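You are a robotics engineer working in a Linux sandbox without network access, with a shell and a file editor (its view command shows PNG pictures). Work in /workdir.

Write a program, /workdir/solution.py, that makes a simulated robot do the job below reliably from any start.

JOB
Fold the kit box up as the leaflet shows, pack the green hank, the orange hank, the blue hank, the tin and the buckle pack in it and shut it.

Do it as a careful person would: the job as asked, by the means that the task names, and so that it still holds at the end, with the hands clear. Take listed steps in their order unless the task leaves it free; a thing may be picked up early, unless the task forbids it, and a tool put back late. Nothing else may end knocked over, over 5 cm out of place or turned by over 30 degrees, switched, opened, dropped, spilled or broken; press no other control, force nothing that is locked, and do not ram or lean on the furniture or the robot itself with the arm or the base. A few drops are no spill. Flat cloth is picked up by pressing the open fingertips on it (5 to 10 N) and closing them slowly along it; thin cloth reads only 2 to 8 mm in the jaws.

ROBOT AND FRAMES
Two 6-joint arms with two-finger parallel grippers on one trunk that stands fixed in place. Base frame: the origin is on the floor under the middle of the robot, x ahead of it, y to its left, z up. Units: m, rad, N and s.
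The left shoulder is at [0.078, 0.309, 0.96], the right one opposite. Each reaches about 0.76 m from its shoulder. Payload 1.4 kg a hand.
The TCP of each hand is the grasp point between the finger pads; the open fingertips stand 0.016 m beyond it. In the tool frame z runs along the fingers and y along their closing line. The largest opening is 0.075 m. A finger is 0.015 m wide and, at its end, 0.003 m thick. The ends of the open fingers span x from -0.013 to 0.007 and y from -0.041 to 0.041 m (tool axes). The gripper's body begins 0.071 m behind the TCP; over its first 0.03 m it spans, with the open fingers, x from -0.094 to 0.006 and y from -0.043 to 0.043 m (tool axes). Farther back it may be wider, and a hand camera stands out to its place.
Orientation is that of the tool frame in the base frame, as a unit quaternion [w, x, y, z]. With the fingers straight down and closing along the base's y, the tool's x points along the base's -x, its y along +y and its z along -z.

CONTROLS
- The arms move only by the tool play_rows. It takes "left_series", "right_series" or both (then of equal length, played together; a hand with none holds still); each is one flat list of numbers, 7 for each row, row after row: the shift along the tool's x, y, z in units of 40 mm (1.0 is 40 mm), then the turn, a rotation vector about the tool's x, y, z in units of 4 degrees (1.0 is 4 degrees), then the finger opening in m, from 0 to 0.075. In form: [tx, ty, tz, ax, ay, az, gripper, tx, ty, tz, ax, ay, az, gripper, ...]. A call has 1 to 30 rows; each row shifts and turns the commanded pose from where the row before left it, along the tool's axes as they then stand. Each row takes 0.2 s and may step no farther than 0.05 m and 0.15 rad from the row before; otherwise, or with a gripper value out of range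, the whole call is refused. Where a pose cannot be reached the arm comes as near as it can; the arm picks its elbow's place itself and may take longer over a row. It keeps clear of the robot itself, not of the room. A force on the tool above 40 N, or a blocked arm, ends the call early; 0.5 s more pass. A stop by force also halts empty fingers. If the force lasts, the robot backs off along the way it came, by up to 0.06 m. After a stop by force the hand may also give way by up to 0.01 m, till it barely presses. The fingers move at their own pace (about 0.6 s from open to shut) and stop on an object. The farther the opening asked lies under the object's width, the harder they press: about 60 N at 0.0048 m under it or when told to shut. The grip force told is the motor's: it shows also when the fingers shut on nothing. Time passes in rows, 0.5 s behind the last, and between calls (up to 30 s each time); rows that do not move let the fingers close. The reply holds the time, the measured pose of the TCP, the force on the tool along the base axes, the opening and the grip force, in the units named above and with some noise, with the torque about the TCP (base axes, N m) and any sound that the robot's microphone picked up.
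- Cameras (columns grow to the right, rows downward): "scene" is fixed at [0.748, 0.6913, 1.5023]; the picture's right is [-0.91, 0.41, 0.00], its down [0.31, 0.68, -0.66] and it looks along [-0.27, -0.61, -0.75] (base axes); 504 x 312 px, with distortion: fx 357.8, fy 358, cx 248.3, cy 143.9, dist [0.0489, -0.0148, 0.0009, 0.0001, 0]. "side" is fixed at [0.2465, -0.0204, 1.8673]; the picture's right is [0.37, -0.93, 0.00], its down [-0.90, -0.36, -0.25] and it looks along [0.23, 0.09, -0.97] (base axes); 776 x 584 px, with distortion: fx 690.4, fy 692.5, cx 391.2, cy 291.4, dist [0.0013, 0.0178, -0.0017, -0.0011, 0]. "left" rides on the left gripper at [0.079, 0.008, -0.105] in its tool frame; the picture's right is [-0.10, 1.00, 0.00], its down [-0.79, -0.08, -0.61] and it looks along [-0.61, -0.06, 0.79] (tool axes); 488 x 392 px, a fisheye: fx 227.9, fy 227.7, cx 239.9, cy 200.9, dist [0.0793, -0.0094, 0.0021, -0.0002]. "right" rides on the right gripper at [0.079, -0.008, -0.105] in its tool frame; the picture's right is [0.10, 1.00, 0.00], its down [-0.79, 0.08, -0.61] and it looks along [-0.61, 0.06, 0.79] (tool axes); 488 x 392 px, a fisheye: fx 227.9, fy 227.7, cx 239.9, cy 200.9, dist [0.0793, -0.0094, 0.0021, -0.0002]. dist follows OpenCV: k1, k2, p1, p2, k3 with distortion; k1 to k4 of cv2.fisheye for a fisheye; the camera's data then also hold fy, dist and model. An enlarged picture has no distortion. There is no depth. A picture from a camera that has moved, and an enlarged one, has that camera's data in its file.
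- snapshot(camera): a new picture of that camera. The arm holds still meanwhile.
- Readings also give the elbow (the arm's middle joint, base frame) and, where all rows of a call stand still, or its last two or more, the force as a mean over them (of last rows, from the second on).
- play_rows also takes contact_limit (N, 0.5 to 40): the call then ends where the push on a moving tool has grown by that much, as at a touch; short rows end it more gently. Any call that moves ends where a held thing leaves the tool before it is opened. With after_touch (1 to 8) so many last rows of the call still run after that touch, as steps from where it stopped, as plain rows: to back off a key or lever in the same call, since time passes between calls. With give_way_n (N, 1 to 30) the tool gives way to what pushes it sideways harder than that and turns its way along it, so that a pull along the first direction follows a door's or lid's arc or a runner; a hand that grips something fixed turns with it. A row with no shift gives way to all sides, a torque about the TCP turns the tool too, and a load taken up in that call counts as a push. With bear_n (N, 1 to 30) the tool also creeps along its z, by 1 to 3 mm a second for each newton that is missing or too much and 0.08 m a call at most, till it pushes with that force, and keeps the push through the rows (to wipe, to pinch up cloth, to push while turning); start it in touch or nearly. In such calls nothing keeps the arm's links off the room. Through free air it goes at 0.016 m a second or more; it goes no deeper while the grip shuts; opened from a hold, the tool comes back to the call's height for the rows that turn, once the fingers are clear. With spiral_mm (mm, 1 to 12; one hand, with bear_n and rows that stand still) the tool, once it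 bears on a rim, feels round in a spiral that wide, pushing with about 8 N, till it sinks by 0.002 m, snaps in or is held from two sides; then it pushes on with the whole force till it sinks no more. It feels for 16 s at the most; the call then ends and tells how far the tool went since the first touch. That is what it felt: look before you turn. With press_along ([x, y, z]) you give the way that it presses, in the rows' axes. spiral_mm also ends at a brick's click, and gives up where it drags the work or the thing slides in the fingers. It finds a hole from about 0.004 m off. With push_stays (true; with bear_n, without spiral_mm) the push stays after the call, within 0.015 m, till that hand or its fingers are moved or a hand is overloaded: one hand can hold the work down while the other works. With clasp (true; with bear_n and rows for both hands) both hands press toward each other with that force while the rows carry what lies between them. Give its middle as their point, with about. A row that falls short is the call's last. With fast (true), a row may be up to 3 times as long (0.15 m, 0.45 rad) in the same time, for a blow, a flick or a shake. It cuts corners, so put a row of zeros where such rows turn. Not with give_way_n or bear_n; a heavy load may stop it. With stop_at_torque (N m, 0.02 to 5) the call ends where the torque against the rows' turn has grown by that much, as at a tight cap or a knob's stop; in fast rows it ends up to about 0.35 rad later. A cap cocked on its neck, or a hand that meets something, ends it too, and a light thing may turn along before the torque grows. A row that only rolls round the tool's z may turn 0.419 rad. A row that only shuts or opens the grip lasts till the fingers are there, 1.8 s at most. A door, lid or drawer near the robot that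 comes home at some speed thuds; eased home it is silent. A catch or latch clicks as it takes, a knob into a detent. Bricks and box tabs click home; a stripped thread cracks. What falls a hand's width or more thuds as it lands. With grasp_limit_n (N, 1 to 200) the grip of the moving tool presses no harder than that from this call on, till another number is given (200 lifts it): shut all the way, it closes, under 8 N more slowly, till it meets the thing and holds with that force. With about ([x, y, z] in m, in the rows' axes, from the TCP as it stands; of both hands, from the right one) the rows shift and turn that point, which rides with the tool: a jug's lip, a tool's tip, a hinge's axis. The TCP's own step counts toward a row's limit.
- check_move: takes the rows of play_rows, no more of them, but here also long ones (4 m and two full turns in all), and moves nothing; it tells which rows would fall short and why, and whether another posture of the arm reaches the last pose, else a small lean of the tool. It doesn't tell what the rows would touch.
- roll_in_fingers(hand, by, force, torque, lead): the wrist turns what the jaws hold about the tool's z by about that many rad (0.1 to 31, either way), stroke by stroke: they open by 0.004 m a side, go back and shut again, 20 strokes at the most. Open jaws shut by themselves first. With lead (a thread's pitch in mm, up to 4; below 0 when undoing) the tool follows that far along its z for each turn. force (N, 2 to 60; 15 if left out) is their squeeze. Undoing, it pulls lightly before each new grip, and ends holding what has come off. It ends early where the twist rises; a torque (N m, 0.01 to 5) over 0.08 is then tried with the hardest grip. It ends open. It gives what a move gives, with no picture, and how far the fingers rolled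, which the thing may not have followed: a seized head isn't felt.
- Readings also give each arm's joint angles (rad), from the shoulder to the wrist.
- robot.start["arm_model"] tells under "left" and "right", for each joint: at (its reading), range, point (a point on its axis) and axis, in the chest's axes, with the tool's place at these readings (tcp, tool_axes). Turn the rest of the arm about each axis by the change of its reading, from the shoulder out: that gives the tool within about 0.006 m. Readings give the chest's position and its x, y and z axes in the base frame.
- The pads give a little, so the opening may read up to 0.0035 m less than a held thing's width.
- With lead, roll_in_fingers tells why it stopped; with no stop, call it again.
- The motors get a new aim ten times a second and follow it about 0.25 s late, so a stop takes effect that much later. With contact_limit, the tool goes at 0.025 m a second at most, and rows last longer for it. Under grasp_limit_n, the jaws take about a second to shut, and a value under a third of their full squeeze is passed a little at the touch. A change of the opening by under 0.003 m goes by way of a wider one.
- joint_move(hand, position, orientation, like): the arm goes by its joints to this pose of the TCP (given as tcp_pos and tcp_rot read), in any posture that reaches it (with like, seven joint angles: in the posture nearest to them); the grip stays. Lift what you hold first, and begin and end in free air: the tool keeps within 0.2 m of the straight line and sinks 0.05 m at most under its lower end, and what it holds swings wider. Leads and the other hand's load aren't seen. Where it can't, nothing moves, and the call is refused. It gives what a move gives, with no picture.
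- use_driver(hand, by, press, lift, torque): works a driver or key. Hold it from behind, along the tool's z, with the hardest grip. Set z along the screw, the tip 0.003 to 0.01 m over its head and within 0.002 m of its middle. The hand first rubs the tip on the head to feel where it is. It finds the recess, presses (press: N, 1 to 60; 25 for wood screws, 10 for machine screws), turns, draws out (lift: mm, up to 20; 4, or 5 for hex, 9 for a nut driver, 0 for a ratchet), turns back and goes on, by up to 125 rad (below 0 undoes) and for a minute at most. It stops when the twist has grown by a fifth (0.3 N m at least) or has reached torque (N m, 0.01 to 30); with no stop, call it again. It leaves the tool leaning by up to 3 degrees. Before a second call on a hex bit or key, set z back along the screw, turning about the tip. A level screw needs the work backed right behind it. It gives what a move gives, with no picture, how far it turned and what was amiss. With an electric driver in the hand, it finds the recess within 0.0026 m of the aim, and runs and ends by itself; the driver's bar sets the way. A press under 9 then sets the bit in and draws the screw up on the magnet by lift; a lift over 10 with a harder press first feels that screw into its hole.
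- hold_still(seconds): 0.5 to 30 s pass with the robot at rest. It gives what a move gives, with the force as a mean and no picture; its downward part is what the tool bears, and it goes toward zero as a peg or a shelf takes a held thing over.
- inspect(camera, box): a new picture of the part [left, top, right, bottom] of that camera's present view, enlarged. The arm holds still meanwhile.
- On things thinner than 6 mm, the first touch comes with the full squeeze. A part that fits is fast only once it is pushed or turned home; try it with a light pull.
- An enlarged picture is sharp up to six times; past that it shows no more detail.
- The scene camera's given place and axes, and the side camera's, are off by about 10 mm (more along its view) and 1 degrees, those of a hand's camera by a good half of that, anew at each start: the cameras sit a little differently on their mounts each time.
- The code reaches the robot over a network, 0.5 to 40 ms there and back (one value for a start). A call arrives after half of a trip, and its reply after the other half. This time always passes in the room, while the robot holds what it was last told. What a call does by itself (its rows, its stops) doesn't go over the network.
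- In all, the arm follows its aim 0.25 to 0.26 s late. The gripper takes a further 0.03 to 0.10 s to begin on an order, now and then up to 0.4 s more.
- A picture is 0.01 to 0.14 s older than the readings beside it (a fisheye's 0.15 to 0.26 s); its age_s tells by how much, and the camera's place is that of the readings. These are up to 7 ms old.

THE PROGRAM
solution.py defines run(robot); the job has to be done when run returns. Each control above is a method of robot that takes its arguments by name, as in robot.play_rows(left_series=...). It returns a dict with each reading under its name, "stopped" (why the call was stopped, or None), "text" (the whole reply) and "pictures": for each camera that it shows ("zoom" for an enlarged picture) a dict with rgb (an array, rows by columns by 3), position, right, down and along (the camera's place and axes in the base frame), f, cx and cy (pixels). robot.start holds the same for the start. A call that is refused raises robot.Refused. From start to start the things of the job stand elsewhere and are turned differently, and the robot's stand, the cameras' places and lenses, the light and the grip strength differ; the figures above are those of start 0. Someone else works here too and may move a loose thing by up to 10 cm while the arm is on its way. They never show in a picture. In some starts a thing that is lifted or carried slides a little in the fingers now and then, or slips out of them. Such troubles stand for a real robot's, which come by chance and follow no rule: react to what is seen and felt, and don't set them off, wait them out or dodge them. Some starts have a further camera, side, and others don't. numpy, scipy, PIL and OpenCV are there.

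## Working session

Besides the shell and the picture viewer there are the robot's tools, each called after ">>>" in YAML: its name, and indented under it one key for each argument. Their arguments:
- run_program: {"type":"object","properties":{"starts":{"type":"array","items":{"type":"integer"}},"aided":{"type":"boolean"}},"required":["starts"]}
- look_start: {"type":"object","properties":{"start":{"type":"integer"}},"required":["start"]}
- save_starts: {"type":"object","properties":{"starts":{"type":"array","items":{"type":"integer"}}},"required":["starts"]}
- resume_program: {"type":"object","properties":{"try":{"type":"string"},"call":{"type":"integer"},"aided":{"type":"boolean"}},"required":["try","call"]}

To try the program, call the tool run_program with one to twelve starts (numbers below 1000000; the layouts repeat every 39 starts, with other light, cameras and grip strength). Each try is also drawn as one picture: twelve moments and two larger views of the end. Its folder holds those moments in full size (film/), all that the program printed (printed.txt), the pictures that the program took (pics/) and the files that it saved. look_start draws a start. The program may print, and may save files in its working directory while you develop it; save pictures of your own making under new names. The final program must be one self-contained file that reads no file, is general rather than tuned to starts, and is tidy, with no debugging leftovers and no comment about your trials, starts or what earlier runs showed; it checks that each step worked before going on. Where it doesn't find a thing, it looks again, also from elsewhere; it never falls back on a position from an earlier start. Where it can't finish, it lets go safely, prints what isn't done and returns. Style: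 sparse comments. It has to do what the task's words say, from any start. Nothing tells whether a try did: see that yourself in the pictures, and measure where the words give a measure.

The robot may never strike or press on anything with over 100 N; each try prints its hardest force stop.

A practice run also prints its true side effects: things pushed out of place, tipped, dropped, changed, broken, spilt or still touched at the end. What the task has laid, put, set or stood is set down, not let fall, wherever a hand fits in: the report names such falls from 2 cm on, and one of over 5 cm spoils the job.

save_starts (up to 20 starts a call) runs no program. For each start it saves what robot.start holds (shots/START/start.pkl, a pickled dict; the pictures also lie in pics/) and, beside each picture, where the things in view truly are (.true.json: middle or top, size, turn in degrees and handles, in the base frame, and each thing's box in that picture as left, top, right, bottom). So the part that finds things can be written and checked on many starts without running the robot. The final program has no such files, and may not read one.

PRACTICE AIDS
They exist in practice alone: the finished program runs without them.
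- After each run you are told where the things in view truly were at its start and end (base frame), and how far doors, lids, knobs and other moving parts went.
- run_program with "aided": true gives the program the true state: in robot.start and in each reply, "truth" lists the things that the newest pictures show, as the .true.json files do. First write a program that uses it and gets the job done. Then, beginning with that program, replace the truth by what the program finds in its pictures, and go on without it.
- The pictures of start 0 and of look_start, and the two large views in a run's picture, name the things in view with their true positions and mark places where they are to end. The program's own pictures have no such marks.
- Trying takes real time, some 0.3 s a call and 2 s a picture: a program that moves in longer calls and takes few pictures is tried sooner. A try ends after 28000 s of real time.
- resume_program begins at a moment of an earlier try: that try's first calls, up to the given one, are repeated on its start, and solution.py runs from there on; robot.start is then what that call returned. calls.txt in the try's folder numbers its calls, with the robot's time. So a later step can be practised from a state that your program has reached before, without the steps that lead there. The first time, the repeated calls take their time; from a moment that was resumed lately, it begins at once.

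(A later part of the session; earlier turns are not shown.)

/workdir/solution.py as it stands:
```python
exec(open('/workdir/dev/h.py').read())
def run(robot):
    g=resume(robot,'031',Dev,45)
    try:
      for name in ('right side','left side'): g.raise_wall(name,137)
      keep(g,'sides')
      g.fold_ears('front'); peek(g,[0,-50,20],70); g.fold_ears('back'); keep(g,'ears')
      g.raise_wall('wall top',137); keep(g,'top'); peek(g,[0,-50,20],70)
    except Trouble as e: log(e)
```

```bash
cd /workdir && cat src/a_geometry.py src/b_box.py
```

```text
"""Folds the kit box, packs it and shuts it."""
import itertools
from collections import namedtuple
from functools import partial

import cv2
import numpy as np
from scipy.spatial.transform import Rotation

rad, deg, norm = np.radians, np.degrees, np.linalg.norm
EX, EY, EZ = np.eye(3)
HANDS = ("left", "right")
JOINTS = [0, 1, 3, 4, 5, 6]
TABLE = 0.74
TIP = 0.016
OPEN = 0.075


class Trouble(Exception):
    pass


def mm(a):
    return np.array(a, float) / 1000


def unit(v):
    v = np.asarray(v, float)
    return v / (norm(v, axis=-1, keepdims=True) + 1e-12)


def skew(v):
    return np.array([[0, -v[2], v[1]], [v[2], 0, -v[0]], [-v[1], v[0], 0]])


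def expm(v):
    return cv2.Rodrigues(np.asarray(v, float))[0]


def logm(R):
    return Rotation.from_matrix(R).as_rotvec()


def turn(axis, degrees):
    return expm(unit(axis) * rad(degrees))


def turns(axis, angles):
    K, a = skew(axis), np.asarray(angles)[..., None, None]
    return np.eye(3) + np.sin(a) * K + (1 - np.cos(a)) * (K @ K)


def axes(z, y):
    z = unit(z)
    y = unit(y - z * np.dot(y, z))
    return np.c_[np.cross(y, z), y, z]


def wrap(a):
    return (a + np.pi) % (2 * np.pi) - np.pi


def hand_spheres(width):
    """Centre and radius of the spheres that cover a hand, in its tool frame."""
    rows = [(x, y, -90, 27) for x in (-70, -18) for y in (-29, 29)]
    rows += [(-45, 0, -125, 36), (81, 0, -108, 26), (50, 0, -115, 14), (20, 0, -120, 12)]
    for x, y, z, r in ((-38, 12, -56, 17), (-10, 11, -45, 15), (-8, 5, -20, 12), (-4, 2, -3, 9), (-3, 1.5, 10, 6)):
        rows += [(x, side * (width * 500 + y), z, r) for side in (-1, 1)]
    return mm(rows)


class Arm:
    """Kinematics of one arm as its motors read."""

    def __init__(self, model, chest):
        self.q0 = np.array(model["at"])[JOINTS]
        self.limits = np.array(model["range"])[JOINTS]
        self.points = np.array(model["point"])[JOINTS] + chest
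        self.axes = unit(np.array(model["axis"])[JOINTS])
        self.p = np.array(model["tcp"]) + chest
        u, _, v = np.linalg.svd(np.array(model["tool_axes"]).T)
        self.R = u @ v
        P, A = self.points, self.axes
        self.out = unit(np.cross(A[1], EZ))
        self.wrist = P[5] + A[5] * (A[5] @ (P[4] - P[5]))
        fore = unit(P[3] - P[2])
        bow = P[2] + 0.06 * turn(A[1], -76) @ fore
        nose = unit(P[4] - self.wrist)
        self.body = [(1, P[1] + (P[2] - P[1]) * s, 0.042) for s in (0.3, 0.55, 0.8)]
        self.body += [(2, P[2], 0.055), (2, bow, 0.055)]
        self.body += [(2, bow + (P[3] - bow) * s, 0.04) for s in (0.25, 0.45, 0.65, 0.83, 1)]
        self.body += [(3, self.wrist + nose * 0.062, 0.04), (3, (P[3] + self.wrist) / 2 + nose * 0.035, 0.035),
                      (4, self.wrist, 0.038)]

    def fk(self, q, full=False):
        R, t, P, A = np.eye(3), np.zeros(3), [], []
        for point, axis, angle in zip(self.points, self.axes, q - self.q0):
            P.append(R @ point + t)
            A.append(R @ axis)
            E = expm(axis * angle)
            t, R = t + R @ (point - E @ point), R @ E
        pose = R @ self.p + t, R @ self.R
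        return (*pose, np.array(P), np.array(A)) if full else pose

    def jacobian(self, q):
        p, R, P, A = self.fk(q, True)
        return p, R, np.vstack([np.cross(A, p - P).T, A.T])

    def ik(self, p, R):
        """Joint angles for many poses, and how far each stays inside the joints' ranges (rad)."""
        p, R = np.reshape(p, (-1, 3)), np.reshape(R, (-1, 3, 3))
        P, A = self.points, self.axes
        wrist = p + R @ (self.R.T @ (self.wrist - self.p)) - P[0]
        swing = wrap(np.arctan2(wrist[:, 1], wrist[:, 0]) - np.arctan2(self.out[1], self.out[0]))
        back = turns(EZ, -swing)
        M = back @ R @ self.R.T

        def flat(v):
            return v @ self.out + 1j * v[..., 2]

        z = M @ A[5]
        side = A[1] @ np.cross(A[4], A[5])
        d5 = (np.arcsin(np.clip(z @ A[1], -1, 1)) - np.arcsin(A[1] @ A[5])) * np.sign(side)
        E5 = turns(A[4], d5)
        pitch = -np.angle(flat(z) / flat(E5 @ A[5]))
        rest = (turns(A[1], pitch) @ E5).transpose(0, 2, 1) @ M @ A[4]
        d6 = np.arctan2(np.cross(A[4], rest) @ A[5], rest @ A[4])
        goal = flat(np.einsum("nij,nj->ni", back, wrist) + P[0] - P[1]) - flat(self.wrist - P[3]) * np.exp(-1j * pitch)
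        upper, fore = flat(P[2] - P[1]), flat(P[3] - P[2])
        cos = (abs(goal) ** 2 - abs(upper) ** 2 - abs(fore) ** 2) / (2 * abs(upper) * abs(fore))
        d3 = np.arccos(cos.clip(-1, 1)) + np.angle(fore / upper)
        d2 = -np.angle(goal / (upper + fore * np.exp(-1j * d3)))
        middle = self.limits.mean(1)
        q = middle + wrap(self.q0 + np.c_[swing * A[0][2], d2, d3, pitch - d2 - d3, d5, d6] - middle)
        room = np.minimum(q - self.limits[:, 0], self.limits[:, 1] - q).min(1)
        return q, np.minimum(room, np.where(cos < 1, np.arccos(cos.clip(-1, 1)), 1 - cos) - 0.3)

    def refine(self, p, R, q):
        for _ in range(20):
            a, B, J = self.jacobian(q)
            miss = np.r_[p - a, 0.2 * logm(R @ B.T)]
            if norm(miss) < 5e-5:
                break
            J[3:] *= 0.2
            q = q + J.T @ np.linalg.solve(J @ J.T + 1e-4 * np.eye(6), miss)
        return q

    def spheres(self, Q, width=OPEN):
        """Centres (pose, sphere, 3) and radii of the spheres that cover the arm and its hand."""
        Q = np.reshape(Q, (-1, 6)) - self.q0
        R, t, links = np.eye(3), np.zeros(3), []
        for point, axis, angles in zip(self.points, self.axes, Q.T):
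            E = turns(axis, angles)
            t, R = t + (R @ (point - E @ point)[..., None])[..., 0], R @ E
            links.append((R, t))
        hand = hand_spheres(width)
        parts = self.body + [(5, self.p + self.R @ s[:3], s[3]) for s in hand]
        return np.stack([links[k][0] @ c + links[k][1] for k, c, _ in parts], 1), np.array([r for *_, r in parts])


def project(camera, points):
    view = np.array([camera["right"], camera["down"], camera["along"]])
    x, y, z = np.moveaxis((np.asarray(points, float) - camera["position"]) @ view.T, -1, 0)
    k = camera.get("dist")
    if camera.get("model") == "fisheye":
        r = np.hypot(x, y) + 1e-12
        a = np.arctan2(r, z)
        scale = a * np.polyval([k[3], k[2], k[1], k[0], 1], a * a) / r
        u, v = x * scale, y * scale
    else:
        u, v = x / np.maximum(z, 1e-3), y / np.maximum(z, 1e-3)
        if k is not None:
            r2 = np.minimum(u * u + v * v, 2)
            g = np.polyval([k[4], k[1], k[0], 1], r2)
            u, v = (u * g + 2 * k[2] * u * v + k[3] * (r2 + 2 * u * u),
                    v * g + k[2] * (r2 + 2 * v * v) + 2 * k[3] * u * v)
    return np.stack([camera["f"] * u + camera["cx"], camera.get("fy", camera["f"]) * v + camera["cy"]], -1)


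# The blank, in its own frame: the origin under the middle of the base, y toward the lid.
CARD = 0.003
Panel = namedtuple("Panel", "parent pivot axis outline")


def cut_panels():
    def panel(parent, pivot, axis, outline):
        return Panel(parent, np.r_[mm(pivot), CARD / 2], np.r_[axis, 0.0], mm(outline))

    def mirrored(half):
        return half + [(-x, y) for x, y in half[::-1]]

    tabs = [(39, -193), (41, -196), (71, -196), (73, -193), (96, -193), (98.6, -141.4)]
    panels = {
        "base": panel(None, (0, 0), (0, 0), mirrored([(101.5, -81.5), (101.5, 81.5)])),
        "front wall": panel("base", (0, -81.5), (-1, 0), mirrored([(103, -135.5), (103, -81.5)])),
        "wall top": panel("front wall", (0, -134.5), (-1, 0), mirrored([(98.6, -141.4), (98.8, -134.5)])),
        "inner wall": panel("wall top", (0, -141.4), (-1, 0), mirrored(tabs)),
        "back wall": panel("base", (0, 81.5), (1, 0), mirrored([(101.5, 81.5), (101.5, 135.5)])),
        "lid": panel("back wall", (0, 134.5), (1, 0), mirrored([(98, 134.5), (98, 289)])),
        "flap": panel("lid", (0, 287.6), (1, 0), mirrored([(92.6, 287.6), (80.6, 333)]))}
    side = np.array([(101.5, -79), (154.5, -79), (154.5, 79), (101.5, 79)])
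    ear = np.array([(105, 78.3), (153, 78.3), (153, 118.5), (143, 138.2), (105, 138.2)])
    wing = np.array([(97, 141.3), (106, 143), (115.2, 149), (124.5, 159.5), (133.3, 173.5), (142, 190.8),
                     (142, 263.9), (97, 281)])
    for s, word in ((-1, "left"), (1, "right")):
        panels[f"{word} side"] = panel("base", (s * 101.5, 0), (0, -s), side * [s, 1])
        panels[f"{word} front ear"] = panel(f"{word} side", (0, -78.3), (-1, 0), ear * [s, -1])
        panels[f"{word} back ear"] = panel(f"{word} side", (0, 78.3), (1, 0), ear * [s, 1])
        panels[f"{word} wing"] = panel("lid", (s * 97, 0), (0, -s), wing * [s, 1])
    return panels


def rim(outline, step=0.006):
    """Points along an outline, each with its outward direction."""
    ends = np.roll(outline, -1, 0)
    sense = np.sign(np.sum(outline[:, 0] * ends[:, 1] - outline[:, 1] * ends[:, 0]))
    rows = []
    for a, b in zip(outline, ends):
        length, d = norm(b - a), unit(b - a)
        if length > 0.008:
            n = max(1, int(length / step))
            along = 0.002 + (np.arange(n) + 0.5) / n * (length - 0.004)
            rows += [(*(a + d * s), sense * d[1], -sense * d[0]) for s in along]
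    return np.array(rows)


PANELS = cut_panels()
CREASES = list(PANELS)[1:]
RIMS = {name: rim(p.outline) for name, p in PANELS.items()}
HULLS = {name: cv2.convexHull(p.outline.astype(np.float32))[:, 0].astype(float) for name, p in PANELS.items()}


def fold(angles, R=np.eye(3), t=np.zeros(3)):
    """Each panel's turn and shift for these crease angles (degrees), with the base at R, t."""
    places = {"base": (R, t)}
    for name in CREASES:
        panel = PANELS[name]
        R, t = places[panel.parent]
        E = turn(panel.axis, angles.get(name, 0))
        places[name] = R @ E, t + R @ (panel.pivot - E @ panel.pivot)
    return places


def inside(hull, points):
    d = np.roll(hull, -1, 0) - hull
    return (d[:, 0] * (points[:, None, 1] - hull[:, 1]) >= d[:, 1] * (points[:, None, 0] - hull[:, 0])).all(1)


def cast(places, eye, points):
    """The nearest panel on each ray from the eye through a point, and its distance as a share of the point's."""
    share, who = np.full(len(points), np.inf), np.full(len(points), -1)
    for i, (name, (R, t)) in enumerate(places.items()):
        e, rays = R.T @ (eye - t), (points - eye) @ R
        for z in (0, CARD):
            s = (z - e[2]) / (rays[:, 2] + 1e-12)
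            hit = (s > 0) & (s < share) & inside(HULLS[name], e[:2] + s[:, None] * rays[:, :2])
            share[hit], who[hit] = s[hit], i
    return who, share


def slabs(places):
    """The panels as blocks: axes, middle and half sizes."""
    blocks = []
    for name, (R, t) in places.items():
        low, high = np.r_[PANELS[name].outline.min(0), 0], np.r_[PANELS[name].outline.max(0), CARD]
        blocks.append((R, R @ (low + high) / 2 + t, (high - low) / 2))
    return blocks


def gaps(blocks, centres, radii):
    """For each pose, the least gap between its spheres and the blocks."""
    gap = np.full(len(centres), 1.0)
    for R, middle, half in blocks:
        d = abs((centres - middle) @ R) - half
        gap = np.minimum(gap, (norm(np.maximum(d, 0), axis=-1) + np.minimum(d.max(-1), 0) - radii).min(-1))
    return gap
```

```bash
cd /workdir && cat src/c_world.py src/d_rig.py
```

```text
ARM_ERRORS = 22
BOX = 2 * ARM_ERRORS
APEXES = np.array([[0.0057, -0.0395, TIP], [0.0057, 0.0395, TIP]])


def placed(view, position, A):
    return {**view, "position": position, "right": A[:, 0], "down": A[:, 1], "along": A[:, 2]}


def sample(image, pixels):
    pixels = pixels.astype(np.float32)
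    return cv2.remap(image, pixels[..., 0], pixels[..., 1], cv2.INTER_LINEAR)


def balanced(view):
    """The picture in units of the table's white."""
    image = view["rgb"].astype(np.float32)
    light = image.sum(2) + 1
    pale = (np.ptp(image, axis=2) < 0.073 * light) & (light > np.percentile(light, 70))
    return image / (np.median(image[pale], 0) if pale.sum() > 50 else np.float32(200))


def find_fingertips(view):
    """Where the open fingers end in their own camera's picture, or None."""
    expected = project(placed(view, view["mount"], view["axes"]), APEXES)
    light, found = view["rgb"].astype(np.float32).max(2), []
    for x, y in expected.astype(int):
        patch = cv2.resize(light[y - 30:y + 45, x - 30:x + 31], None, fx=4, fy=4, interpolation=cv2.INTER_CUBIC)
        level = (np.percentile(patch[-60:], 20) + np.percentile(patch[:120], 30)) / 2
        labels = cv2.connectedComponents((patch < level).astype(np.uint8))[1]
        low = labels[-8:][labels[-8:] > 0]
        if not len(low):
            return None
        rows, columns = np.nonzero(labels == np.bincount(low).argmax())
        top = rows.min()
        if top < 8 or np.ptp(columns[rows < top + 16]) > 48:
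            return None
        found.append([(columns[rows < top + 8].mean() + 0.5) / 4 + x - 30.5, top / 4 + y - 30.5])
    split = np.diff(found - expected, axis=0)[0]
    return np.array(found) if abs(split[0]) < 18 and abs(split[1]) < 4.5 else None


class World:
    """A Kalman filter over both arms' errors, the box's place and its crease angles.

    An arm's errors are its joints' offsets and sag, its foot's shift and tilt, and its camera's shift and tilt.
    """

    def __init__(self, arms):
        self.arms = arms
        arm = [0.01, 0.012, 0.012, 0.04, 0.04, 0.04, *rad([0.08, 0.1, 0.4, 0.7]), *[0.0015] * 3, 0.008, 0.014, 0.004,
               0.004, 0.004, 0.006, *[0.011] * 3]
        self.P = np.diag(np.square(arm * 2 + [0.01, 0.01, 0.03] + [1e-3] * len(CREASES)))
        self.x = np.zeros(len(self.P))

    def errors(self, hand):
        return self.x[HANDS.index(hand) * ARM_ERRORS:][:ARM_ERRORS]

    def weight_moments(self, hand, q):
        p, R, P, A = self.arms[hand].fk(q, True)
        centres = np.array([(P[1] + P[2]) / 2, (P[2] + P[3]) / 2, P[4], P[5], p + R @ [-0.04, 0, -0.09]])
        weights = np.array([13.7, 9.8, 4.4, 3.9, 6.9])
        levers = np.array([weights[j - 1:] @ (centres[j - 1:] - P[j]) for j in (1, 2, 3, 4)])
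        return A[1:5, 1] * levers[:, 0] - A[1:5, 0] * levers[:, 1]

    def tool(self, hand, q, slopes=False):
        """The tool's true pose at these joint readings, and how it moves with the arm's errors."""
        arm, e, moments = self.arms[hand], self.errors(hand), self.weight_moments(hand, q)
        p, R, J = arm.jacobian(q + e[:6] + np.r_[0, e[6:10] * moments, 0])
        E, foot = expm(e[13:16]), arm.points[0]
        p, R = foot + E @ (p - foot) + e[10:13], E @ R
        if not slopes:
            return p, R
        stand = np.eye(6)
        stand[:3, 3:] = -skew(p - foot)
        return p, R, np.hstack([J, J[:, 1:5] * moments, stand])

    def readings(self, hand, p, R, q):
        """The joint readings, near q, at which the tool truly has this pose."""
        limits = self.arms[hand].limits
        for _ in range(30):
            a, B, J = self.tool(hand, q, True)
            miss = np.r_[p - a, 0.2 * logm(R @ B.T)]
            if norm(miss) < 1e-4:
                break
            J = J[:, :6] * np.repeat([1, 0.2], 3)[:, None]
            step = J.T @ np.linalg.solve(J @ J.T + 1e-4 * np.eye(6), miss)
            q = np.clip(q + step * min(1, 0.5 / abs(step).max()), limits[:, 0] + 0.02, limits[:, 1] - 0.02)
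        if norm(miss) > 0.008:
            raise Trouble(f"the {hand} hand cannot reach its aim")
        return q

    def camera(self, view):
        """A hand picture's camera at its true place, and how that place moves with the state."""
        e, k = self.errors(view["hand"]), HANDS.index(view["hand"]) * ARM_ERRORS
        p, R, J = self.tool(view["hand"], view["q"], True)
        position = p + R @ (view["mount"] + e[16:19])
        J[:3] -= skew(position - p) @ J[3:]
        H = np.zeros((6, len(self.x)))
        H[:, k:k + 16], H[:3, k + 16:k + 19], H[3:, k + 19:k + 22] = J, R, R
        return placed(view, position, R @ expm(e[19:22]) @ view["axes"]), H

    def frame(self, box=None):
        box = self.x[BOX:] if box is None else box
        return expm(EZ * box[2]), np.array([box[0], box[1], TABLE])

    def angles(self, box=None):
        return dict(zip(CREASES, deg((self.x[BOX:] if box is None else box)[3:])))

    def places(self, box=None):
        return fold(self.angles(box), *self.frame(box))

    def loosen(self, shift, degrees):
        k = np.arange(BOX, BOX + 3)
        self.P[k, k] += np.square([shift, shift, rad(degrees)])

    def expect(self, crease, degrees, spread):
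        i = BOX + 3 + CREASES.index(crease)
        self.P[i], self.P[:, i] = 0, 0
        self.x[i], self.P[i, i] = rad(degrees), rad(spread) ** 2

    def see_fingertips(self, view):
        found = find_fingertips(view)
        if found is None:
            return

        def expected(e):
            return project(placed(view, view["mount"] + e[:3], expm(e[3:]) @ view["axes"]), APEXES).ravel()

        k, before = HANDS.index(view["hand"]) * ARM_ERRORS + 16, self.x.copy()
        for _ in range(3):
            e, H = self.x[k:k + 6], np.zeros((4, len(self.x)))
            H[:, k:k + 6] = np.array([(expected(e + d) - expected(e)) / 1e-5 for d in np.eye(6) * 1e-5]).T
            gain = self.P @ H.T @ np.linalg.inv(H @ self.P @ H.T + np.eye(4) * 0.16)
            self.x = before + gain @ (found.ravel() - expected(e) + H @ (self.x - before))
        self.P -= gain @ H @ self.P

    def silhouette(self, camera, box):
        """Points on the card's edges that stand against the table: place, direction, outward normal and panel."""
        places, eye, rows = self.places(box), camera["position"], []
        for i, (name, (R, t)) in enumerate(places.items()):
            at, out, e = RIMS[name][:, :2], RIMS[name][:, 2:], R.T @ (eye - t)
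            z = np.where((((e[:2] - at) * out).sum(1) > 0) == (e[2] > CARD / 2), 0, CARD)
            rows.append((np.c_[at, z] @ R.T + t, np.c_[-out[:, 1], out[:, 0], 0 * z] @ R.T,
                         np.c_[out, z / CARD - 0.5] @ R.T, np.full(len(z), i)))
        X, D, out, who = map(np.concatenate, zip(*rows))
        N = unit(np.cross(D, X - eye))
        N *= np.sign((N * out).sum(1))[:, None]
        pixels, size = project(camera, X), np.array(camera["rgb"].shape[1::-1])
        keep = ((pixels > 4) & (pixels < size - 5)).all(1) & (unit(X - eye) @ camera["along"] > 0.2)
        for beside in (0.003, 0.022):
            keep[keep] = cast(places, eye, (X + N * norm(X - eye, axis=1)[:, None] * beside)[keep])[0] < 0
        return X[keep], D[keep], N[keep], who[keep]

    def motion(self, X, who, box):
        """How points on the panels move with the box's place and creases."""
        places, M = self.places(box), np.zeros((len(X), 3, len(box)))
        M[:, 0, 0] = M[:, 1, 1] = 1
        M[:, :, 2] = np.cross(EZ, X - places["base"][1])
        for i, name in enumerate(PANELS):
            own = who == i
            while name != "base" and own.any():
                panel = PANELS[name]
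                R, t = places[panel.parent]
                M[own, :, 3 + CREASES.index(name)] = np.cross(R @ panel.axis, X[own] - R @ panel.pivot - t)
                name = panel.parent
        return M

    def fit(self, view, reaches=(20, 14, 10, 7, 5, 3, 2, 2)):
        """Fits the card's silhouette to a hand picture; gives how many edge points matched."""
        image = balanced(view)
        brown, light = image[..., 0] - image[..., 2], image.mean(2)
        first, H = self.camera(view)
        H = np.vstack([H, np.eye(len(self.x))[BOX:]])
        S = H @ self.P @ H.T + np.diag(np.square([0.0006] * 3 + [0.0025] * 3 + [1e-5] * (len(H) - 6)))
        prior, d = np.linalg.inv(S), np.zeros(len(H))
        for reach in reaches:
            A = expm(d[3:6]) @ np.c_[first["right"], first["down"], first["along"]]
            camera, box = placed(first, first["position"] + d[:3], A), self.x[BOX:] + d[6:]
            X, D, N, who = self.silhouette(camera, box)
            if len(X) < 10:
                return 0
            pixels = project(camera, X)
            G = np.stack([(project(camera, X + e) - pixels) / 1e-4 for e in np.eye(3) * 1e-4], 2)
            normal = unit(np.einsum("nij,nj->ni", G, D))[:, ::-1] * [1, -1]
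            normal *= np.sign(np.einsum("ni,nij,nj->n", normal, G, N))[:, None]
            g = np.einsum("ni,nij->nj", normal, G)
            J = np.c_[-g, -np.cross(X - camera["position"], g), np.einsum("nj,njk->nk", g, self.motion(X, who, box))]
            offset, found = find_edges(brown, light, pixels, normal, reach)
            step = np.zeros(len(d))
            for _ in range(4):
                miss = offset - J @ step
                weight = found / (1 + (miss / (0.3 * reach)) ** 2) / (0.5 * reach) ** 2
                information = J.T @ (J * weight[:, None]) + prior
                step = np.linalg.solve(information, J.T @ (weight * offset) - prior @ d)
            d += step
        matched = int((found & (abs(miss) < 1)).sum())
        if matched > 25:
            gain = self.P @ H.T @ prior
            self.x = self.x + gain @ d
            self.P = self.P - gain @ (S - np.linalg.inv(information)) @ gain.T
            self.P = (self.P + self.P.T) / 2
        return matched


def find_edges(brown, light, pixels, normal, reach):
    """How far along each normal the card gives way to the table, and whether it does."""
    steps = np.arange(-reach - 4, reach + 4.01, 0.5)
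    lines = pixels[:, None] + steps[None, :, None] * normal[:, None]
    B, L = cv2.GaussianBlur(sample(brown, lines), (9, 1), 1.6), sample(light, lines)
    before, after = B[:, 1:-15], B[:, 15:-1]
    drop = (B[:, 6:-10] - B[:, 10:-6]) * ((L[:, 15:-1] > 0.45) & (before > 0.1) & (after < 0.6 * before)) + 1e-6
    best = (drop * (1 - 0.3 * (steps[8:-8] / reach) ** 2)).argmax(1)
    k, i = best.clip(1, drop.shape[1] - 2), np.arange(len(best))
    a, b, c = drop[i, k - 1], drop[i, k], drop[i, k + 1]
    return steps[k + 8] + 0.5 * np.clip(0.5 * (a - c) / (a - 2 * b + c - 1e-9), -1, 1), (b > 0.04) & (best == k)


# An aim for a hand: the TCP's true pose, the opening, and the force and torque that the tool is to exert.
Key = namedtuple("Key", "p R width push", defaults=(None, np.zeros(6)))
STIFFNESS = np.array([80, 80, 80, 10, 10, 10.0])
FRICTION_LAG = np.array([0.005, 0.014, 0.009, 0.006, 0.008, 0.008])
DOWN = axes(-EZ, EY)
TABLE_TOP = (np.eye(3), EZ * (TABLE - 0.5), np.array([2, 2, 0.5]))
TRUNK = [(np.eye(3), np.array([0, 0, 0.86]), np.array([0.158, 0.45, 0.06]))]
TRUNK += [(np.eye(3), np.array([0.06, y, 1]), np.array([0.075, 0.06, 0.12])) for y in (-0.3, 0.3)]
FOREARM, FINGERS = 7, 6


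def other(hand):
    return HANDS[hand == "left"]


def between(a, b, step=0.06):
    return np.linspace(a, b, int(abs(b - a).max() / step) + 2)


class Rig:
    """Moves the arms along joint paths, leading the soft joints by their friction and by the force wanted."""

    def __init__(self, robot):
        self.robot = robot
        chest = np.array(robot.start["chest position"])
        self.arms = {h: Arm(robot.start["arm_model"][h], chest) for h in HANDS}
        self.world = World(self.arms)
        self.q, self.furniture, self.loose = {}, [], {}
        self.note(robot.start)
        self.aim = dict(self.q)
        self.lead, self.bend, self.push = ({h: np.zeros(6) for h in HANDS} for _ in range(3))
        self.width = {h: min(OPEN, robot.start[h + "_width"]) for h in HANDS}

    def note(self, reply):
        self.reply = reply
        for h in HANDS:
            R = Rotation.from_quat(np.roll(reply[h + "_tcp_rot"], -1)).as_matrix()
            self.q[h] = self.arms[h].refine(reply[h + "_tcp_pos"], R, np.array(reply[h + "_joint angles"])[JOINTS])

    def pose(self, hand):
        return self.world.tool(hand, self.q[hand])

    def opening(self, hand):
        return self.reply[hand + "_width"]

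    def view(self, hand):
        picture = self.robot.snapshot(camera=hand)["pictures"][hand]
        p, R = self.arms[hand].fk(self.q[hand])
        return {**picture, "hand": hand, "q": self.q[hand], "mount": R.T @ (picture["position"] - p),
                "axes": R.T @ np.c_[picture["right"], picture["down"], picture["along"]]}

    def sent(self, hand):
        return self.aim[hand] + self.lead[hand] + self.bend[hand]

    def bending(self, hand, q, push):
        return self.arms[hand].jacobian(q)[2].T @ push / STIFFNESS if push.any() else np.zeros(6)

    def series(self, hand, Q, widths):
        poses = [self.arms[hand].fk(q) for q in Q]
        return np.array([[*(R.T @ (b - a) / 0.04), *(logm(R.T @ B) / rad(4)), np.clip(w, 0, OPEN)]
                         for (a, R), (b, B), w in zip(poses, poses[1:], widths)]).round(5)

    def send(self, sent, widths, **options):
        """Plays the steps between these joint aims, split where they are too long for a row."""
        scale = 3 if options.get("fast") else 1
        while True:
            rows = {h: self.series(h, sent[h], widths[h]) for h in sent}
            long = np.flatnonzero(np.any([(norm(r[:, :3], axis=1) > 1.24 * scale) |
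                                          (norm(r[:, 3:6], axis=1) > 2.13 * scale) for r in rows.values()], 0))
            if not len(long):
                break
            sent = {h: np.insert(Q, long + 1, (Q[long] + Q[long + 1]) / 2, 0) for h, Q in sent.items()}
            widths = {h: np.insert(w, long, w[long]) for h, w in widths.items()}
        for k in range(0, len(rows[next(iter(rows))]), 30):
            self.note(self.robot.play_rows(**{h + "_series": r[k:k + 30].ravel().tolist() for h, r in rows.items()},
                                           **options))
            if self.reply["stopped"] or "short" in self.reply["text"]:
                for h in rows:
                    self.aim[h] = self.q[h]
                    self.lead[h], self.bend[h], self.push[h] = np.zeros((3, 6))
                raise Trouble(self.reply["stopped"] or "an arm fell short of its aim")

    def play(self, paths, **options):
        """Plays each hand's rows of joint angles, opening and push."""
        count = max(map(len, paths.values()))
        sent, widths = {}, {}
        for h, path in paths.items():
            path = path + path[-1:] * (count - len(path))
            sent[h], widths[h] = [self.sent(h)], np.array([row[1] for row in path], float)
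            for q, self.width[h], self.push[h] in path:
                self.lead[h] = np.clip(self.lead[h] + 3 * (q - self.aim[h]), -FRICTION_LAG, FRICTION_LAG)
                self.aim[h], self.bend[h] = q, self.bending(h, q, self.push[h])
                sent[h].append(self.sent(h))
        self.send({h: np.array(Q) for h, Q in sent.items()}, widths, **options)

    def line(self, hand, keys, speed=0.12, spin=0.5):
        """Rows along straight pieces through the keys."""
        q, width, push, rows = self.aim[hand], self.width[hand], self.push[hand], []
        p, R = self.world.tool(hand, q)
        for key in keys:
            width, twist = width if key.width is None else key.width, logm(key.R @ R.T)
            seconds = max(norm(key.p - p) / speed, norm(twist) / spin, norm(key.push - push) / 25)
            n = max(1, round(seconds / 0.2 + 0.3))
            for s in np.arange(1, n + 1) / n:
                q = self.world.readings(hand, p + (key.p - p) * s, expm(twist * s) @ R, q)
                rows.append((q, width, push + (key.push - push) * s))
            p, R, push = key.p, key.R, key.push
        return rows

    def steps(self, hand, keys):
        """One row for each key."""
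        q, rows = self.aim[hand], []
        for key in keys:
            q = self.world.readings(hand, key.p, key.R, q)
            rows.append((q, key.width, key.push))
        return rows

    def move(self, hand, keys, speed=0.12, spin=0.5, rest=0, **options):
        rows = self.line(hand, keys, speed, spin)
        self.play({hand: rows + rows[-1:] * rest}, **options)

    def settle(self, hand, tolerance=0.0015):
        """Trims the lead until the arm, in free air, stands at its aim."""
        for _ in range(2):
            arm, miss, lead = self.arms[hand], self.aim[hand] - self.q[hand], self.lead[hand]
            if norm(arm.fk(self.aim[hand])[0] - arm.fk(self.q[hand])[0]) < tolerance:
                return
            before = self.sent(hand)
            trimmed = np.where(miss * lead > 0, lead + 0.8 * miss, np.sign(miss) * FRICTION_LAG * 0.8)
            self.lead[hand] = np.where(abs(miss) < 0.0012, lead, trimmed).clip(-2 * FRICTION_LAG, 2 * FRICTION_LAG)
            self.send({hand: np.array([before, self.sent(hand)])}, {hand: np.array([self.width[hand]])})

    def obstacles(self):
        return [TABLE_TOP, *self.furniture, *self.loose.values()]

    def clearance(self, hand, Q, width, blocks):
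        centres, radii = self.arms[hand].spheres(Q + self.world.errors(hand)[:6], width)
        return np.minimum(gaps(blocks, centres, radii), gaps(TRUNK, centres[:, FOREARM:], radii[FOREARM:]) + 0.015)

    def apart(self, left, right, widths=(OPEN, OPEN)):
        """The gap between the arms at each pair of joint angles."""
        (a, r), (b, s) = self.arms["left"].spheres(left, widths[0]), self.arms["right"].spheres(right, widths[1])
        return (norm(a[:, :, None] - b[:, None], axis=3) - r[:, None] - s).min((1, 2))

    def solve(self, hand, key):
        q = self.arms[hand].ik(key.p, key.R)[0][0] - self.world.errors(hand)[:6]
        return self.world.readings(hand, key.p, key.R, q)

    def parked(self, hand):
        side = 1 if hand == "left" else -1
        return Key(np.array([0.33, side * 0.33, TABLE + 0.23]), turn(EY, -15) @ DOWN)

    def route(self, hand, goal, width):
        """The shortest clear way to these joint angles, as a chain of postures."""
        arm, start = self.arms[hand], self.aim[hand]
        blocks = self.obstacles() + slabs(self.world.places())

        def raised(q):
            p, R = arm.fk(q)
            Q, room = arm.ik([p + EZ * z - R[:, 2] * z / 2 for z in (0.03, 0.06, 0.1)], [R] * 3)
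            return [[]] + [[above] for above in Q[room > 0.02]]

        def cost(chain):
            return sum(abs(b - a).max() + 0.1 for a, b in zip(chain, chain[1:]))

        park = self.solve(hand, self.parked(hand))
        middles = [[], [(start + goal) / 4 + park / 2], [np.r_[park[:5], (start[5] + goal[5]) / 2]], [park]]
        chains = [[start, *a, *m, *b, goal] for a in raised(start) for m in middles for b in raised(goal)]
        ends = self.clearance(hand, np.array([start, goal]), width, blocks)
        best = -1, None
        for chain in sorted(chains, key=cost):
            Q = np.vstack([between(a, b) for a, b in zip(chain, chain[1:])])
            away = abs(Q[:, None] - [start, goal]).max(2)
            wanted = np.minimum(0.035, (ends - 0.003 + 0.05 * away).min(1))
            slack = (self.clearance(hand, Q, width, blocks) - wanted).min()
            if slack >= 0:
                return chain
            best = max(best, (slack, chain), key=lambda pair: pair[0])
        if best[0] < -0.015:
            raise Trouble(f"no clear way for the {hand} hand")
        return best[1]

    def pace(self, hand, chain, speed):
        rows = []
        for a, b in zip(chain, chain[1:]):
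            steps = self.series(hand, np.linspace(a, b, 9), np.zeros(8))
            n = max(norm(steps[:, :3], axis=1).max(), norm(steps[:, 3:6], axis=1).max() / 2) * 8 / speed
            rows += list(np.linspace(a, b, int(n) + 2)[1:])
        return rows

    def go(self, goals, speed=1.6):
        """Takes the hands through free air to these keys, together or one behind the other."""
        widths = {h: self.width[h] if h not in goals or goals[h].width is None else goals[h].width for h in HANDS}
        ways = {h: [self.aim[h]] for h in HANDS}
        for h, key in goals.items():
            ways[h] = self.pace(h, self.route(h, self.solve(h, key), max(widths[h], self.width[h])), speed)
        for wait, first in itertools.product((0, 3, 6, 12, 30), HANDS):
            late = other(first)
            timed = {first: ways[first], late: [self.aim[late]] * min(wait, len(ways[first])) + ways[late]}
            count = max(map(len, timed.values()))
            timed = {h: np.array(Q + Q[-1:] * (count + 2 - len(Q))) for h, Q in timed.items()}
            gap = self.apart(*(timed[h] + self.bend[h] for h in HANDS), [widths[h] for h in HANDS])
            if gap.min() > min(0.02, gap[0] - 0.004, gap[-1] - 0.004) and gap[-1] > 0.005:
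                paths = {h: [(q, widths[h], np.zeros(6)) for q in timed[h]] for h in goals}
                return self.play(paths, **({"fast": True} if speed > 1 else {}))
        if all(norm(self.pose(h)[0] - self.parked(h).p) < 0.05 for h in goals):
            raise Trouble("the arms are in each other's way")
        for h in goals:
            self.go({h: self.parked(h)}, speed)
        self.go(goals, speed)

    def rate(self, hand, keys, blocks, beside=None):
        """The true and the sent joint angles for these keys, and their margin to limits and obstacles (1 is ample)."""
        arm, e = self.arms[hand], self.world.errors(hand)
        true, room = arm.ik([k.p - e[10:13] for k in keys], [k.R for k in keys])
        if room.min() < -0.05:
            return None, room.min() - 1
        bend = np.array([self.bending(hand, q, k.push) for q, k in zip(true, keys)])
        sent = true - e[:6] + bend
        room = min(room.min() + 0.05, (sent - arm.limits[:, 0]).min(), (arm.limits[:, 1] - sent).min())
        width = max(k.width or 0 for k in keys)
        centres, radii = arm.spheres(true, width)
        gap = min(gaps(blocks, centres[:, :-FINGERS - 2], radii[:-FINGERS - 2]).min(),
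                  gaps(self.furniture, centres, radii).min())
        Q = np.stack([true, sent])
        centres, radii = arm.spheres(Q, width)
        gap = min(gap, gaps(TRUNK, centres[:, FOREARM:], radii[FOREARM:]).min() + 0.004)
        for mine, theirs in zip(Q, () if beside is None else beside):
            pair = (mine[-1], theirs) if hand == "left" else (theirs, mine[-1])
            gap = min(gap, self.apart(*pair, (0.04, 0.04)).min() - 0.006)
        return Q, min((room - 0.04) / 0.2, gap / 0.02, 1)
```

```bash
cd /workdir && cat src/f_fold.py; cat dev/dry.py dev/last.py
```

```text
# A way to do something: its cost, the hand, a function that gives its keys, and the stroke it belongs to.
Plan = namedtuple("Plan", "cost hand keys stroke", defaults=(None,))
# For each wall that lies flat at first: its height, and the middle and half length of its straight edge (mm).
WALLS = {"side": (53, 0, 55), "wing": (45, 227, 22), "flap": (45.4, 0, 55), "top": (58.5, 0, 22)}
PIN_FORCE, PIN_GRIP, HOLD_FORCE = 27, 15, 15


def fingertip(point, R, width=0.0, force=np.zeros(3), offset=np.zeros(3)):
    """The key that puts the middle of the fingertips, or the place that far beside it, at a point."""
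    lever = R[:, 2] * TIP + offset
    return Key(point - lever, R, width, np.r_[force, np.cross(lever, force)])


def upright(yaw, lean=0, toward=EX):
    """A hand that points down, turned by yaw, its wrist leaning toward a direction."""
    return turn(np.cross(EZ, toward), lean) @ turn(EZ, yaw) @ DOWN


class Stroke:
    """One finger pins the card behind a crease; the other grips the wall's edge and lifts it as the hand tilts.

    Once the wall stands steeply between the fingers, the edge slides on the pad and the closing grip folds it over.
    """

    def __init__(self, world, name, goal, along, flip, lean, tilt):
        self.world, self.name, self.goal, self.flip, self.lean, self.tilt = world, name, rad(goal), flip, lean, tilt
        self.height, middle, half = mm(WALLS[name.split()[-1]])
        panel, angles = PANELS[name], world.angles()
        self.out = np.cross(EZ, panel.axis)
        self.origin = panel.pivot * [1, 1, 0] + abs(panel.axis) * (middle + along * half)
        start = angles[name] + (angles["inner wall"] if name == "wall top" else 0)
        self.first = np.interp(start, (6, 16), (-2.5, 2))
        self.reach = self.height * np.cos(rad(start)) + CARD / 2 * np.sin(rad(start))
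        self.rise = self.height * np.sin(rad(start)) - CARD / 2
        self.pin = np.clip(OPEN - self.reach - 0.007, 0.009, 0.042)

    def stuck_angle(self, tilt):
        shift = self.pin * (np.sin(rad(tilt)) - np.sin(rad(self.first))) - self.reach * np.sin(rad(self.first))
        return tilt + deg(np.arcsin(min(1, (self.rise + CARD / 2 + shift) / self.height)))

    def slides(self, tilt):
        return self.stuck_angle(tilt) - tilt > 45

    def shut_width(self, pin=None):
        pin, a = self.pin if pin is None else pin, self.goal
        return max(0.004, (pin * np.sin(a) + CARD / 2 * (1 + np.cos(a))) / np.sin(a - rad(self.tilt)))

    def span(self, tilt):
        stuck = self.pin * np.cos(rad(tilt)) + self.height * np.cos(rad(self.stuck_angle(tilt) - tilt))
        return self.shut_width() if self.slides(tilt) and tilt > 0.6 * self.tilt else stuck

    def key(self, tilt, span, width=None, up=0.0, back=0.0, force=PIN_FORCE):
        R, t = self.world.frame()
        out = R @ self.out
        closing = out * np.cos(rad(tilt)) + EZ * np.sin(rad(tilt))
        tool = turn(closing, self.lean) @ axes(out * np.sin(rad(tilt)) - EZ * np.cos(rad(tilt)), closing * self.flip)
        point = R @ self.origin + t - out * self.pin + EZ * (CARD + up) - tool[:, 2] * back
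        return fingertip(point, tool, span if width is None else width, -EZ * force, -closing * span / 2)

    def keys(self):
        return [self.key(self.first, OPEN, up=self.rise + 0.025, force=0), self.key(self.first, OPEN),
                *(self.key(t, self.span(t)) for t in (self.tilt / 2, self.tilt)),
                self.key(self.tilt * 0.6, OPEN, back=0.05, force=0)]


class Folder(Rig):
    def look(self, hand, reaches=(14, 10, 7, 5, 3, 2, 2)):
        view = self.view(hand)
        matched = self.world.fit(view, reaches)
        self.seen(view, matched)
        return matched

    def seen(self, view, matched):
        pass

    def trace(self, *_):
        pass

    def wait(self, seconds):
        self.note(self.robot.hold_still(seconds=seconds))

    def at(self, x, y, z):
        """A point given in mm in the box's frame."""
        R, t = self.world.frame()
        return R @ mm([x, y, z]) + t

    def blocks(self, *without):
        return self.obstacles() + slabs({n: p for n, p in self.world.places().items() if n not in without})

    def ranked(self, plans, blocks, beside=None):
        """The plans that keep clear of joint limits and obstacles, best first, each with its joint angles."""
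        waiting = []
        for plan in sorted(plans, key=lambda plan: plan.cost):
            while waiting and waiting[0][0] <= plan.cost:
                yield waiting.pop(0)[1:]
            Q, margin = self.rate(plan.hand, plan.keys(), blocks, beside)
            if margin > 0:
                travel = abs(Q[0, 0] - self.aim[plan.hand]).max()
                waiting.append((plan.cost + 2 * (1 - margin) + 0.2 * travel, plan, Q))
                waiting.sort(key=lambda entry: entry[0])
        for entry in waiting:
            yield entry[1:]

    def choose(self, plans, blocks, what, beside=None):
        for plan, _ in self.ranked(plans, blocks, beside):
            return plan
        raise Trouble(f"no way to reach {what}")

    def raise_wall(self, name, goal):
        plans = []
        for along, flip, lean, tilt in itertools.product((0, -1, 1), (1, -1), (0, -20, 20), (48, 41, 34, 27, 20)):
            stroke = Stroke(self.world, name, goal, along, flip, lean, tilt)
            wanted = 34 if stroke.rise < 0.005 or stroke.pin > 0.032 else 48
            cost = abs(tilt - wanted) / 12 + 0.2 * abs(along) + abs(lean) / 50
            plans += [Plan(cost, hand, stroke.keys, stroke) for hand in HANDS]
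        _, hand, _, stroke = self.choose(plans, self.blocks(name), f"the {name}")
        self.go({hand: stroke.keys()[0], other(hand): self.parked(other(hand))})
        self.world.loosen(0.002, 0.5)
        self.look(hand)
        first = stroke.first
        landed = stroke.key(first, OPEN, force=0)
        self.move(hand, [stroke.key(first, OPEN, up=0.006, force=0), landed, landed, stroke.key(first, OPEN, force=22),
                         stroke.key(first, stroke.span(first), 0.02, force=22)], rest=3, grasp_limit_n=11)
        pin = np.clip(self.opening(hand) + 0.001 - stroke.reach, stroke.pin - 0.007, stroke.pin + 0.007)
        shut = stroke.shut_width(pin)
        self.trace("gripped", hand, stroke, pin, shut)
        keys = [stroke.key(t, stroke.span(t), shut) for t in np.linspace(first, stroke.tilt, 8)]
        if stroke.slides(stroke.tilt):
            back, angle = stroke.tilt, 0.56 * goal - 3
            keys += keys[-1:] * 18
        else:
            angle = 0.54 * stroke.stuck_angle(stroke.tilt) - 4
            back = next(t for t in np.arange(first, 50) if stroke.stuck_angle(t) > angle)
            keys += keys[-1:] * 8 + [stroke.key(t, stroke.span(t), shut) for t in np.linspace(stroke.tilt, back, 5)[1:]]
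        keys += [stroke.key(back, OPEN, force=force) for force in (20, 18, 10, 0)]
        self.play({hand: self.steps(hand, keys)}, grasp_limit_n=PIN_GRIP, fast=True)
        self.trace("done", hand)
        self.move(hand, [stroke.key(back, OPEN, back=0.035, force=0), stroke.key(15, OPEN, up=0.07, force=0)],
                  0.2, 0.7, rest=2)
        self.world.expect(name, angle, 12)
        self.world.loosen(0.003, 0.5)
        self.look(hand, (30, 22, 16, 10, 7, 5, 3, 2, 2))
        self.trace("after", hand)

    def holds(self, hand, spots, away):
        """Plans to press the card down at one of these spots (mm), leaning toward a direction of the box's frame."""
        def keys(spot, yaw, lean):
            R = upright(yaw, lean, self.world.frame()[0] @ away)
            return [fingertip(self.at(*spot, 70), R), fingertip(self.at(*spot, 3), R, force=-EZ * HOLD_FORCE)]

        return [Plan(0.15 * i + lean / 60, hand, partial(keys, spot, yaw, lean)) for (i, spot), yaw, lean in
                itertools.product(enumerate(spots), range(0, 360, 30), (0, 15, 30))]

    def pair(self, plans, blocks, holds, what):
        """The best plan for which the other hand can hold the card down, and that hold."""
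        for plan, Q in itertools.islice(self.ranked(plans, blocks), 25):
            for hold, _ in self.ranked(holds(other(plan.hand)), self.blocks(), Q):
                return plan, hold
        raise Trouble(f"no way to reach {what} with both hands")

    def take_hold(self, hold, goals):
        self.go({hold.hand: hold.keys()[0], **goals})
        self.world.loosen(0.002, 0.5)
        for hand in HANDS:
            self.look(hand)
        pressed = hold.keys()[1]
        self.move(hold.hand, [Key(pressed.p + EZ * 0.006, pressed.R), Key(pressed.p, pressed.R), pressed], 0.15)

    def let_go(self, hand):
        p, R = self.world.tool(hand, self.aim[hand])
        self.move(hand, [Key(p, R), Key(p + EZ * 0.07, R)], 0.2, rest=2)

    def ear_keys(self, name, goal, yaw, lean, hand):
        """A closed hand sweeps round the ear's crease and pushes its top edge along."""
        angles, panel, keys = self.world.angles(), PANELS[name], []
        R = upright(yaw, lean, unit((self.arms[hand].points[0] - self.at(0, 0, 0)) * [1, 1, 0]))
        on_edge = np.array([np.sign(panel.outline[0, 0]) * 0.151, np.sign(panel.pivot[1]) * 0.114, -0.006])
        start = angles[name] - 18
        for angle in np.linspace(start, goal, 10):
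            E, t = fold({**angles, name: angle}, *self.world.frame())[name]
            keys.append(fingertip(E @ on_edge + t, R, offset=-R[:, 2] * 0.016))
        return [keys[0]._replace(p=keys[0].p + EZ * 0.04), *keys]

    def fold_ears(self, end, goal=138):
        sign = 1 if end == "front" else -1
        spots = [(0, sign * y) for y in (165, 110, 60)]
        hold = None
        for name in (f"right {end} ear", f"left {end} ear"):
            plans = [Plan(lean / 30, hand, partial(self.ear_keys, name, goal, yaw, lean, hand))
                     for hand in HANDS for yaw in range(0, 360, 30) for lean in (0, 15, 25)]
            plan, hold = self.pair(plans, self.blocks(), lambda hand: self.holds(hand, spots, sign * EY), f"the {name}")
            self.take_hold(hold, {plan.hand: plan.keys()[0]})
            keys = plan.keys()
            self.move(plan.hand, keys[1:], 0.08, rest=10)
            self.trace("ear", None)
            self.move(plan.hand, [*keys[-2:-6:-1], keys[-5]._replace(p=keys[-5].p + EZ * 0.06)], 0.15, rest=2)
            self.world.expect(name, 0.56 * goal - 3, 12)
            self.look(plan.hand, (30, 22, 16, 10, 7, 5, 3, 2, 2))
            self.let_go(hold.hand)
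            self.trace("ear done", None)

    def roll_keys(self, x, flip, lean, slope):
        """One finger scoops up the inner wall and rolls it over the ears; then the pair pinches it home."""
        R, t = self.world.frame()
        angles, keys = self.world.angles(), []
        top, inner = angles["wall top"], angles["inner wall"]

        def key(point, slope, width, finger):
            closing = R @ [0, np.sin(rad(slope)), np.cos(rad(slope))]
            tool = turn(closing, lean) @ axes(R @ [0, np.cos(rad(slope)), -np.sin(rad(slope))], closing * flip)
            return fingertip(point, tool, width, offset=closing * finger * width / 2)

        def on_wall(front, top, inner, reach):
            E, s = fold({"front wall": front, "wall top": top, "inner wall": inner}, R, t)["inner wall"]
            return E @ mm([x, -141.4 - reach, 0]) + s

        edge = on_wall(0, top, inner, 51.6)
        under = (edge[2] - TABLE - 0.008) / np.tan(rad(slope))
        tip = np.r_[edge[:2], TABLE + 0.005] + R[:, 1] * under
        keys += [key(tip - R[:, 1] * (under + 0.012) + EZ * z, slope, 0.05, -1) for z in (0.05, 0.002)]
        keys.append(key(tip, slope, 0.05, -1))
        for front, reach, tilt in ((15, 37, 0), (30, 35, 0), (45, 33, 0.1), (60, 31, 0.25), (75, 30, 0.4), (90, 29, 0.55)):
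            keys.append(key(on_wall(front, top, inner, reach), slope + (90 - slope) * tilt, 0.05 if front < 80 else 0.03, -1))
        for share, tilt, width in ((0.33, 0.7, 0.02), (0.67, 0.85, 0.005), (1, 1, 0.005)):
            point = on_wall(93, top + (90 - top) * share, inner * (1 - share), 29)
            keys.append(key(point, slope + (90 - slope) * tilt, width, -1))
        for y, z, width in ((-42, 54, 50), (-45, 44, 46), (-51, 35, 35), (-61, 28, 23), (-73, 24, 10)):
            keys.append(key(self.at(x, y, z), 90, width / 1000, 1))
        return keys
import sys,os
exec(open('/workdir/solution.py').read()); exec(open('/workdir/dev/mock.py').read())
os.makedirs('/tmp/dry',exist_ok=True); os.chdir('/tmp/dry')
World.fit=lambda *a,**k:100; World.see_fingertips=lambda *a:None; show=peek=spy=zoomhand=lambda *a,**k:None
if len(sys.argv)>2:
    def resume(robot,run,cls,n=0):
        d,x,P,mod=pickle.load(open(glob.glob(f'/workdir/runs/{run}*/st/{sys.argv[2]}.pkl')[0],'rb'))
        g=cls(Count(robot,n)); g.__dict__.update(d); g.world.x,g.world.P=x,P; robot.g=g
        for h in HANDS: robot.pose[h]=g.arms[h].fk(g.sent(h))
        return g
m=Mock(int(sys.argv[1])); t=time.time(); run(m); print('t',m.t,'calls',m.n,'cpu',time.time()-t)
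import sys,glob,os; sys.path.insert(0,'/workdir/dev')
from base import *
a=sys.argv[1:]; d=sorted(glob.glob('/workdir/runs/'+os.environ.get('R','')+'*'))[-1]; print(d)
if os.path.exists(d+'/log.txt') and not os.environ.get('Q'): print(open(d+'/log.txt').read()[-7000:])
f=sorted(glob.glob(d+'/my/*.png'))
if a: f=eval('f[%s]'%a[0])
if f: sheet([cv2.imread(x)[...,::-1] for x in f],int(a[1]) if len(a)>1 else 4,'/workdir/pics/a.png',float(a[2]) if len(a)>2 else 1)
```

>>> resume_program:
  try: "031_start10"
  call: 45
  aided: true

```text
start 10: the program ran to its end; ended at 179 s after 52 calls; force stops 0; side effects: none; picture: runs/032_start10/film.png
truly, at the start (base frame, m): kit box middle [0.41, -0.068, 0.741], turned 4.0 degrees; green hank middle [0.61, -0.254, 0.75], turned 169.0 degrees; kit box inside top [0.41, -0.066, 0.743], turned 4.0 degrees; orange hank middle [0.394, -0.451, 0.75], turned 175.0 degrees; blue hank middle [0.473, 0.386, 0.75], turned 14.0 degrees; tin middle [0.353, -0.39, 0.749], turned 160.0 degrees; buckle pack middle [0.289, 0.377, 0.749], turned -29.0 degrees; cord end fuser plug middle [0.28, 0.553, 0.83], turned 180.0 degrees; kit box left front ear middle [0.29, -0.185, 0.741], turned to -0.0 degrees (shut 90.0, open 0.0); kit box inner wall middle [0.422, -0.235, 0.741], turned to -0.0 degrees (shut 90.0, open 0.0); kit box wall top middle [0.42, -0.206, 0.741], turned to -0.0 degrees (shut 90.0, open 0.0); top right parts cabinet drawer middle [0.495, 0.665, 0.904], slid to 0.0 (shut 0.0, open 0.125); kit box front wall middle [0.418, -0.176, 0.741], turned to -0.0 degrees (shut 90.0, open 0.0); middle right parts cabinet drawer middle [0.495, 0.665, 0.84], slid to 0.0 (shut 0.0, open 0.125); kit box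 left side middle [0.282, -0.078, 0.741], turned to 0.0 degrees (shut 90.0, open 0.0); cord end fuser cord middle [0.279, 0.641, 0.76]
truly, at the end (base frame, m): kit box middle [0.406, -0.066, 0.742], turned 4.0 degrees; green hank middle [0.61, -0.254, 0.75], turned 169.0 degrees; kit box inside top [0.406, -0.064, 0.743], turned 4.0 degrees; orange hank middle [0.394, -0.451, 0.75], turned 175.0 degrees; blue hank middle [0.473, 0.386, 0.75], turned 14.0 degrees; tin middle [0.353, -0.39, 0.749], turned 160.0 degrees; buckle pack middle [0.289, 0.377, 0.749], turned -29.0 degrees; kit box inner wall middle [0.418, -0.232, 0.748], turned to 8.8 degrees (shut 90.0, open 0.0); kit box wall top middle [0.416, -0.204, 0.742], turned to 3.8 degrees (shut 90.0, open 0.0); kit box front wall middle [0.414, -0.174, 0.742], turned to -0.3 degrees (shut 90.0, open 0.0); kit box left front ear middle [0.307, -0.181, 0.768], turned to 1.3 degrees (shut 90.0, open 0.0); kit box right front ear middle [0.52, -0.165, 0.768], turned to 1.2 degrees (shut 90.0, open 0.0); kit box left side middle [0.298, -0.074, 0.767], turned to 76.2 degrees (shut 90.0, open 0.0); kit box right side middle [0.513, -0.058, 0.768], turned to 78.0 degrees (shut 90.0, open 0.0); kit box lid flap middle [0.383, 0.243, 0.742], turned to 0.0 degrees (shut 90.0, open 0.0); cord end fuser plug middle [0.28, 0.553, 0.83], turned 180.0 degrees
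truly, parts that move: kit box left front ear turns from 90 (shut) to 0 (open) degrees: -0 at the start, -0.4 to 1.3 on the way, 1.3 at the end; kit box inner wall turns from 90 (shut) to 0 (open) degrees: -0 at the start, -0.1 to 8.8 on the way, 8.8 at the end; kit box wall top turns from 90 (shut) to 0 (open) degrees: -0 at the start, -0.3 to 3.8 on the way, 3.8 at the end; top right parts cabinet drawer slides from 0 (shut) to 125 (open) mm: 0 at the start, 0 to 0 on the way, 0 at the end; kit box front wall turns from 90 (shut) to 0 (open) degrees: -0 at the start, -0.3 to 0.6 on the way, -0.3 at the end; middle right parts cabinet drawer slides from 0 (shut) to 125 (open) mm: 0 at the start, 0 to 0 on the way, 0 at the end; kit box left side turns from 90 (shut) to 0 (open) degrees: 0 at the start, 0 to 105.8 on the way, 76.2 at the end; kit box lid turns from 90 (shut) to 0 (open) degrees: 0 at the start, 0 to 0.1 on the way, 0.1 at the end
```

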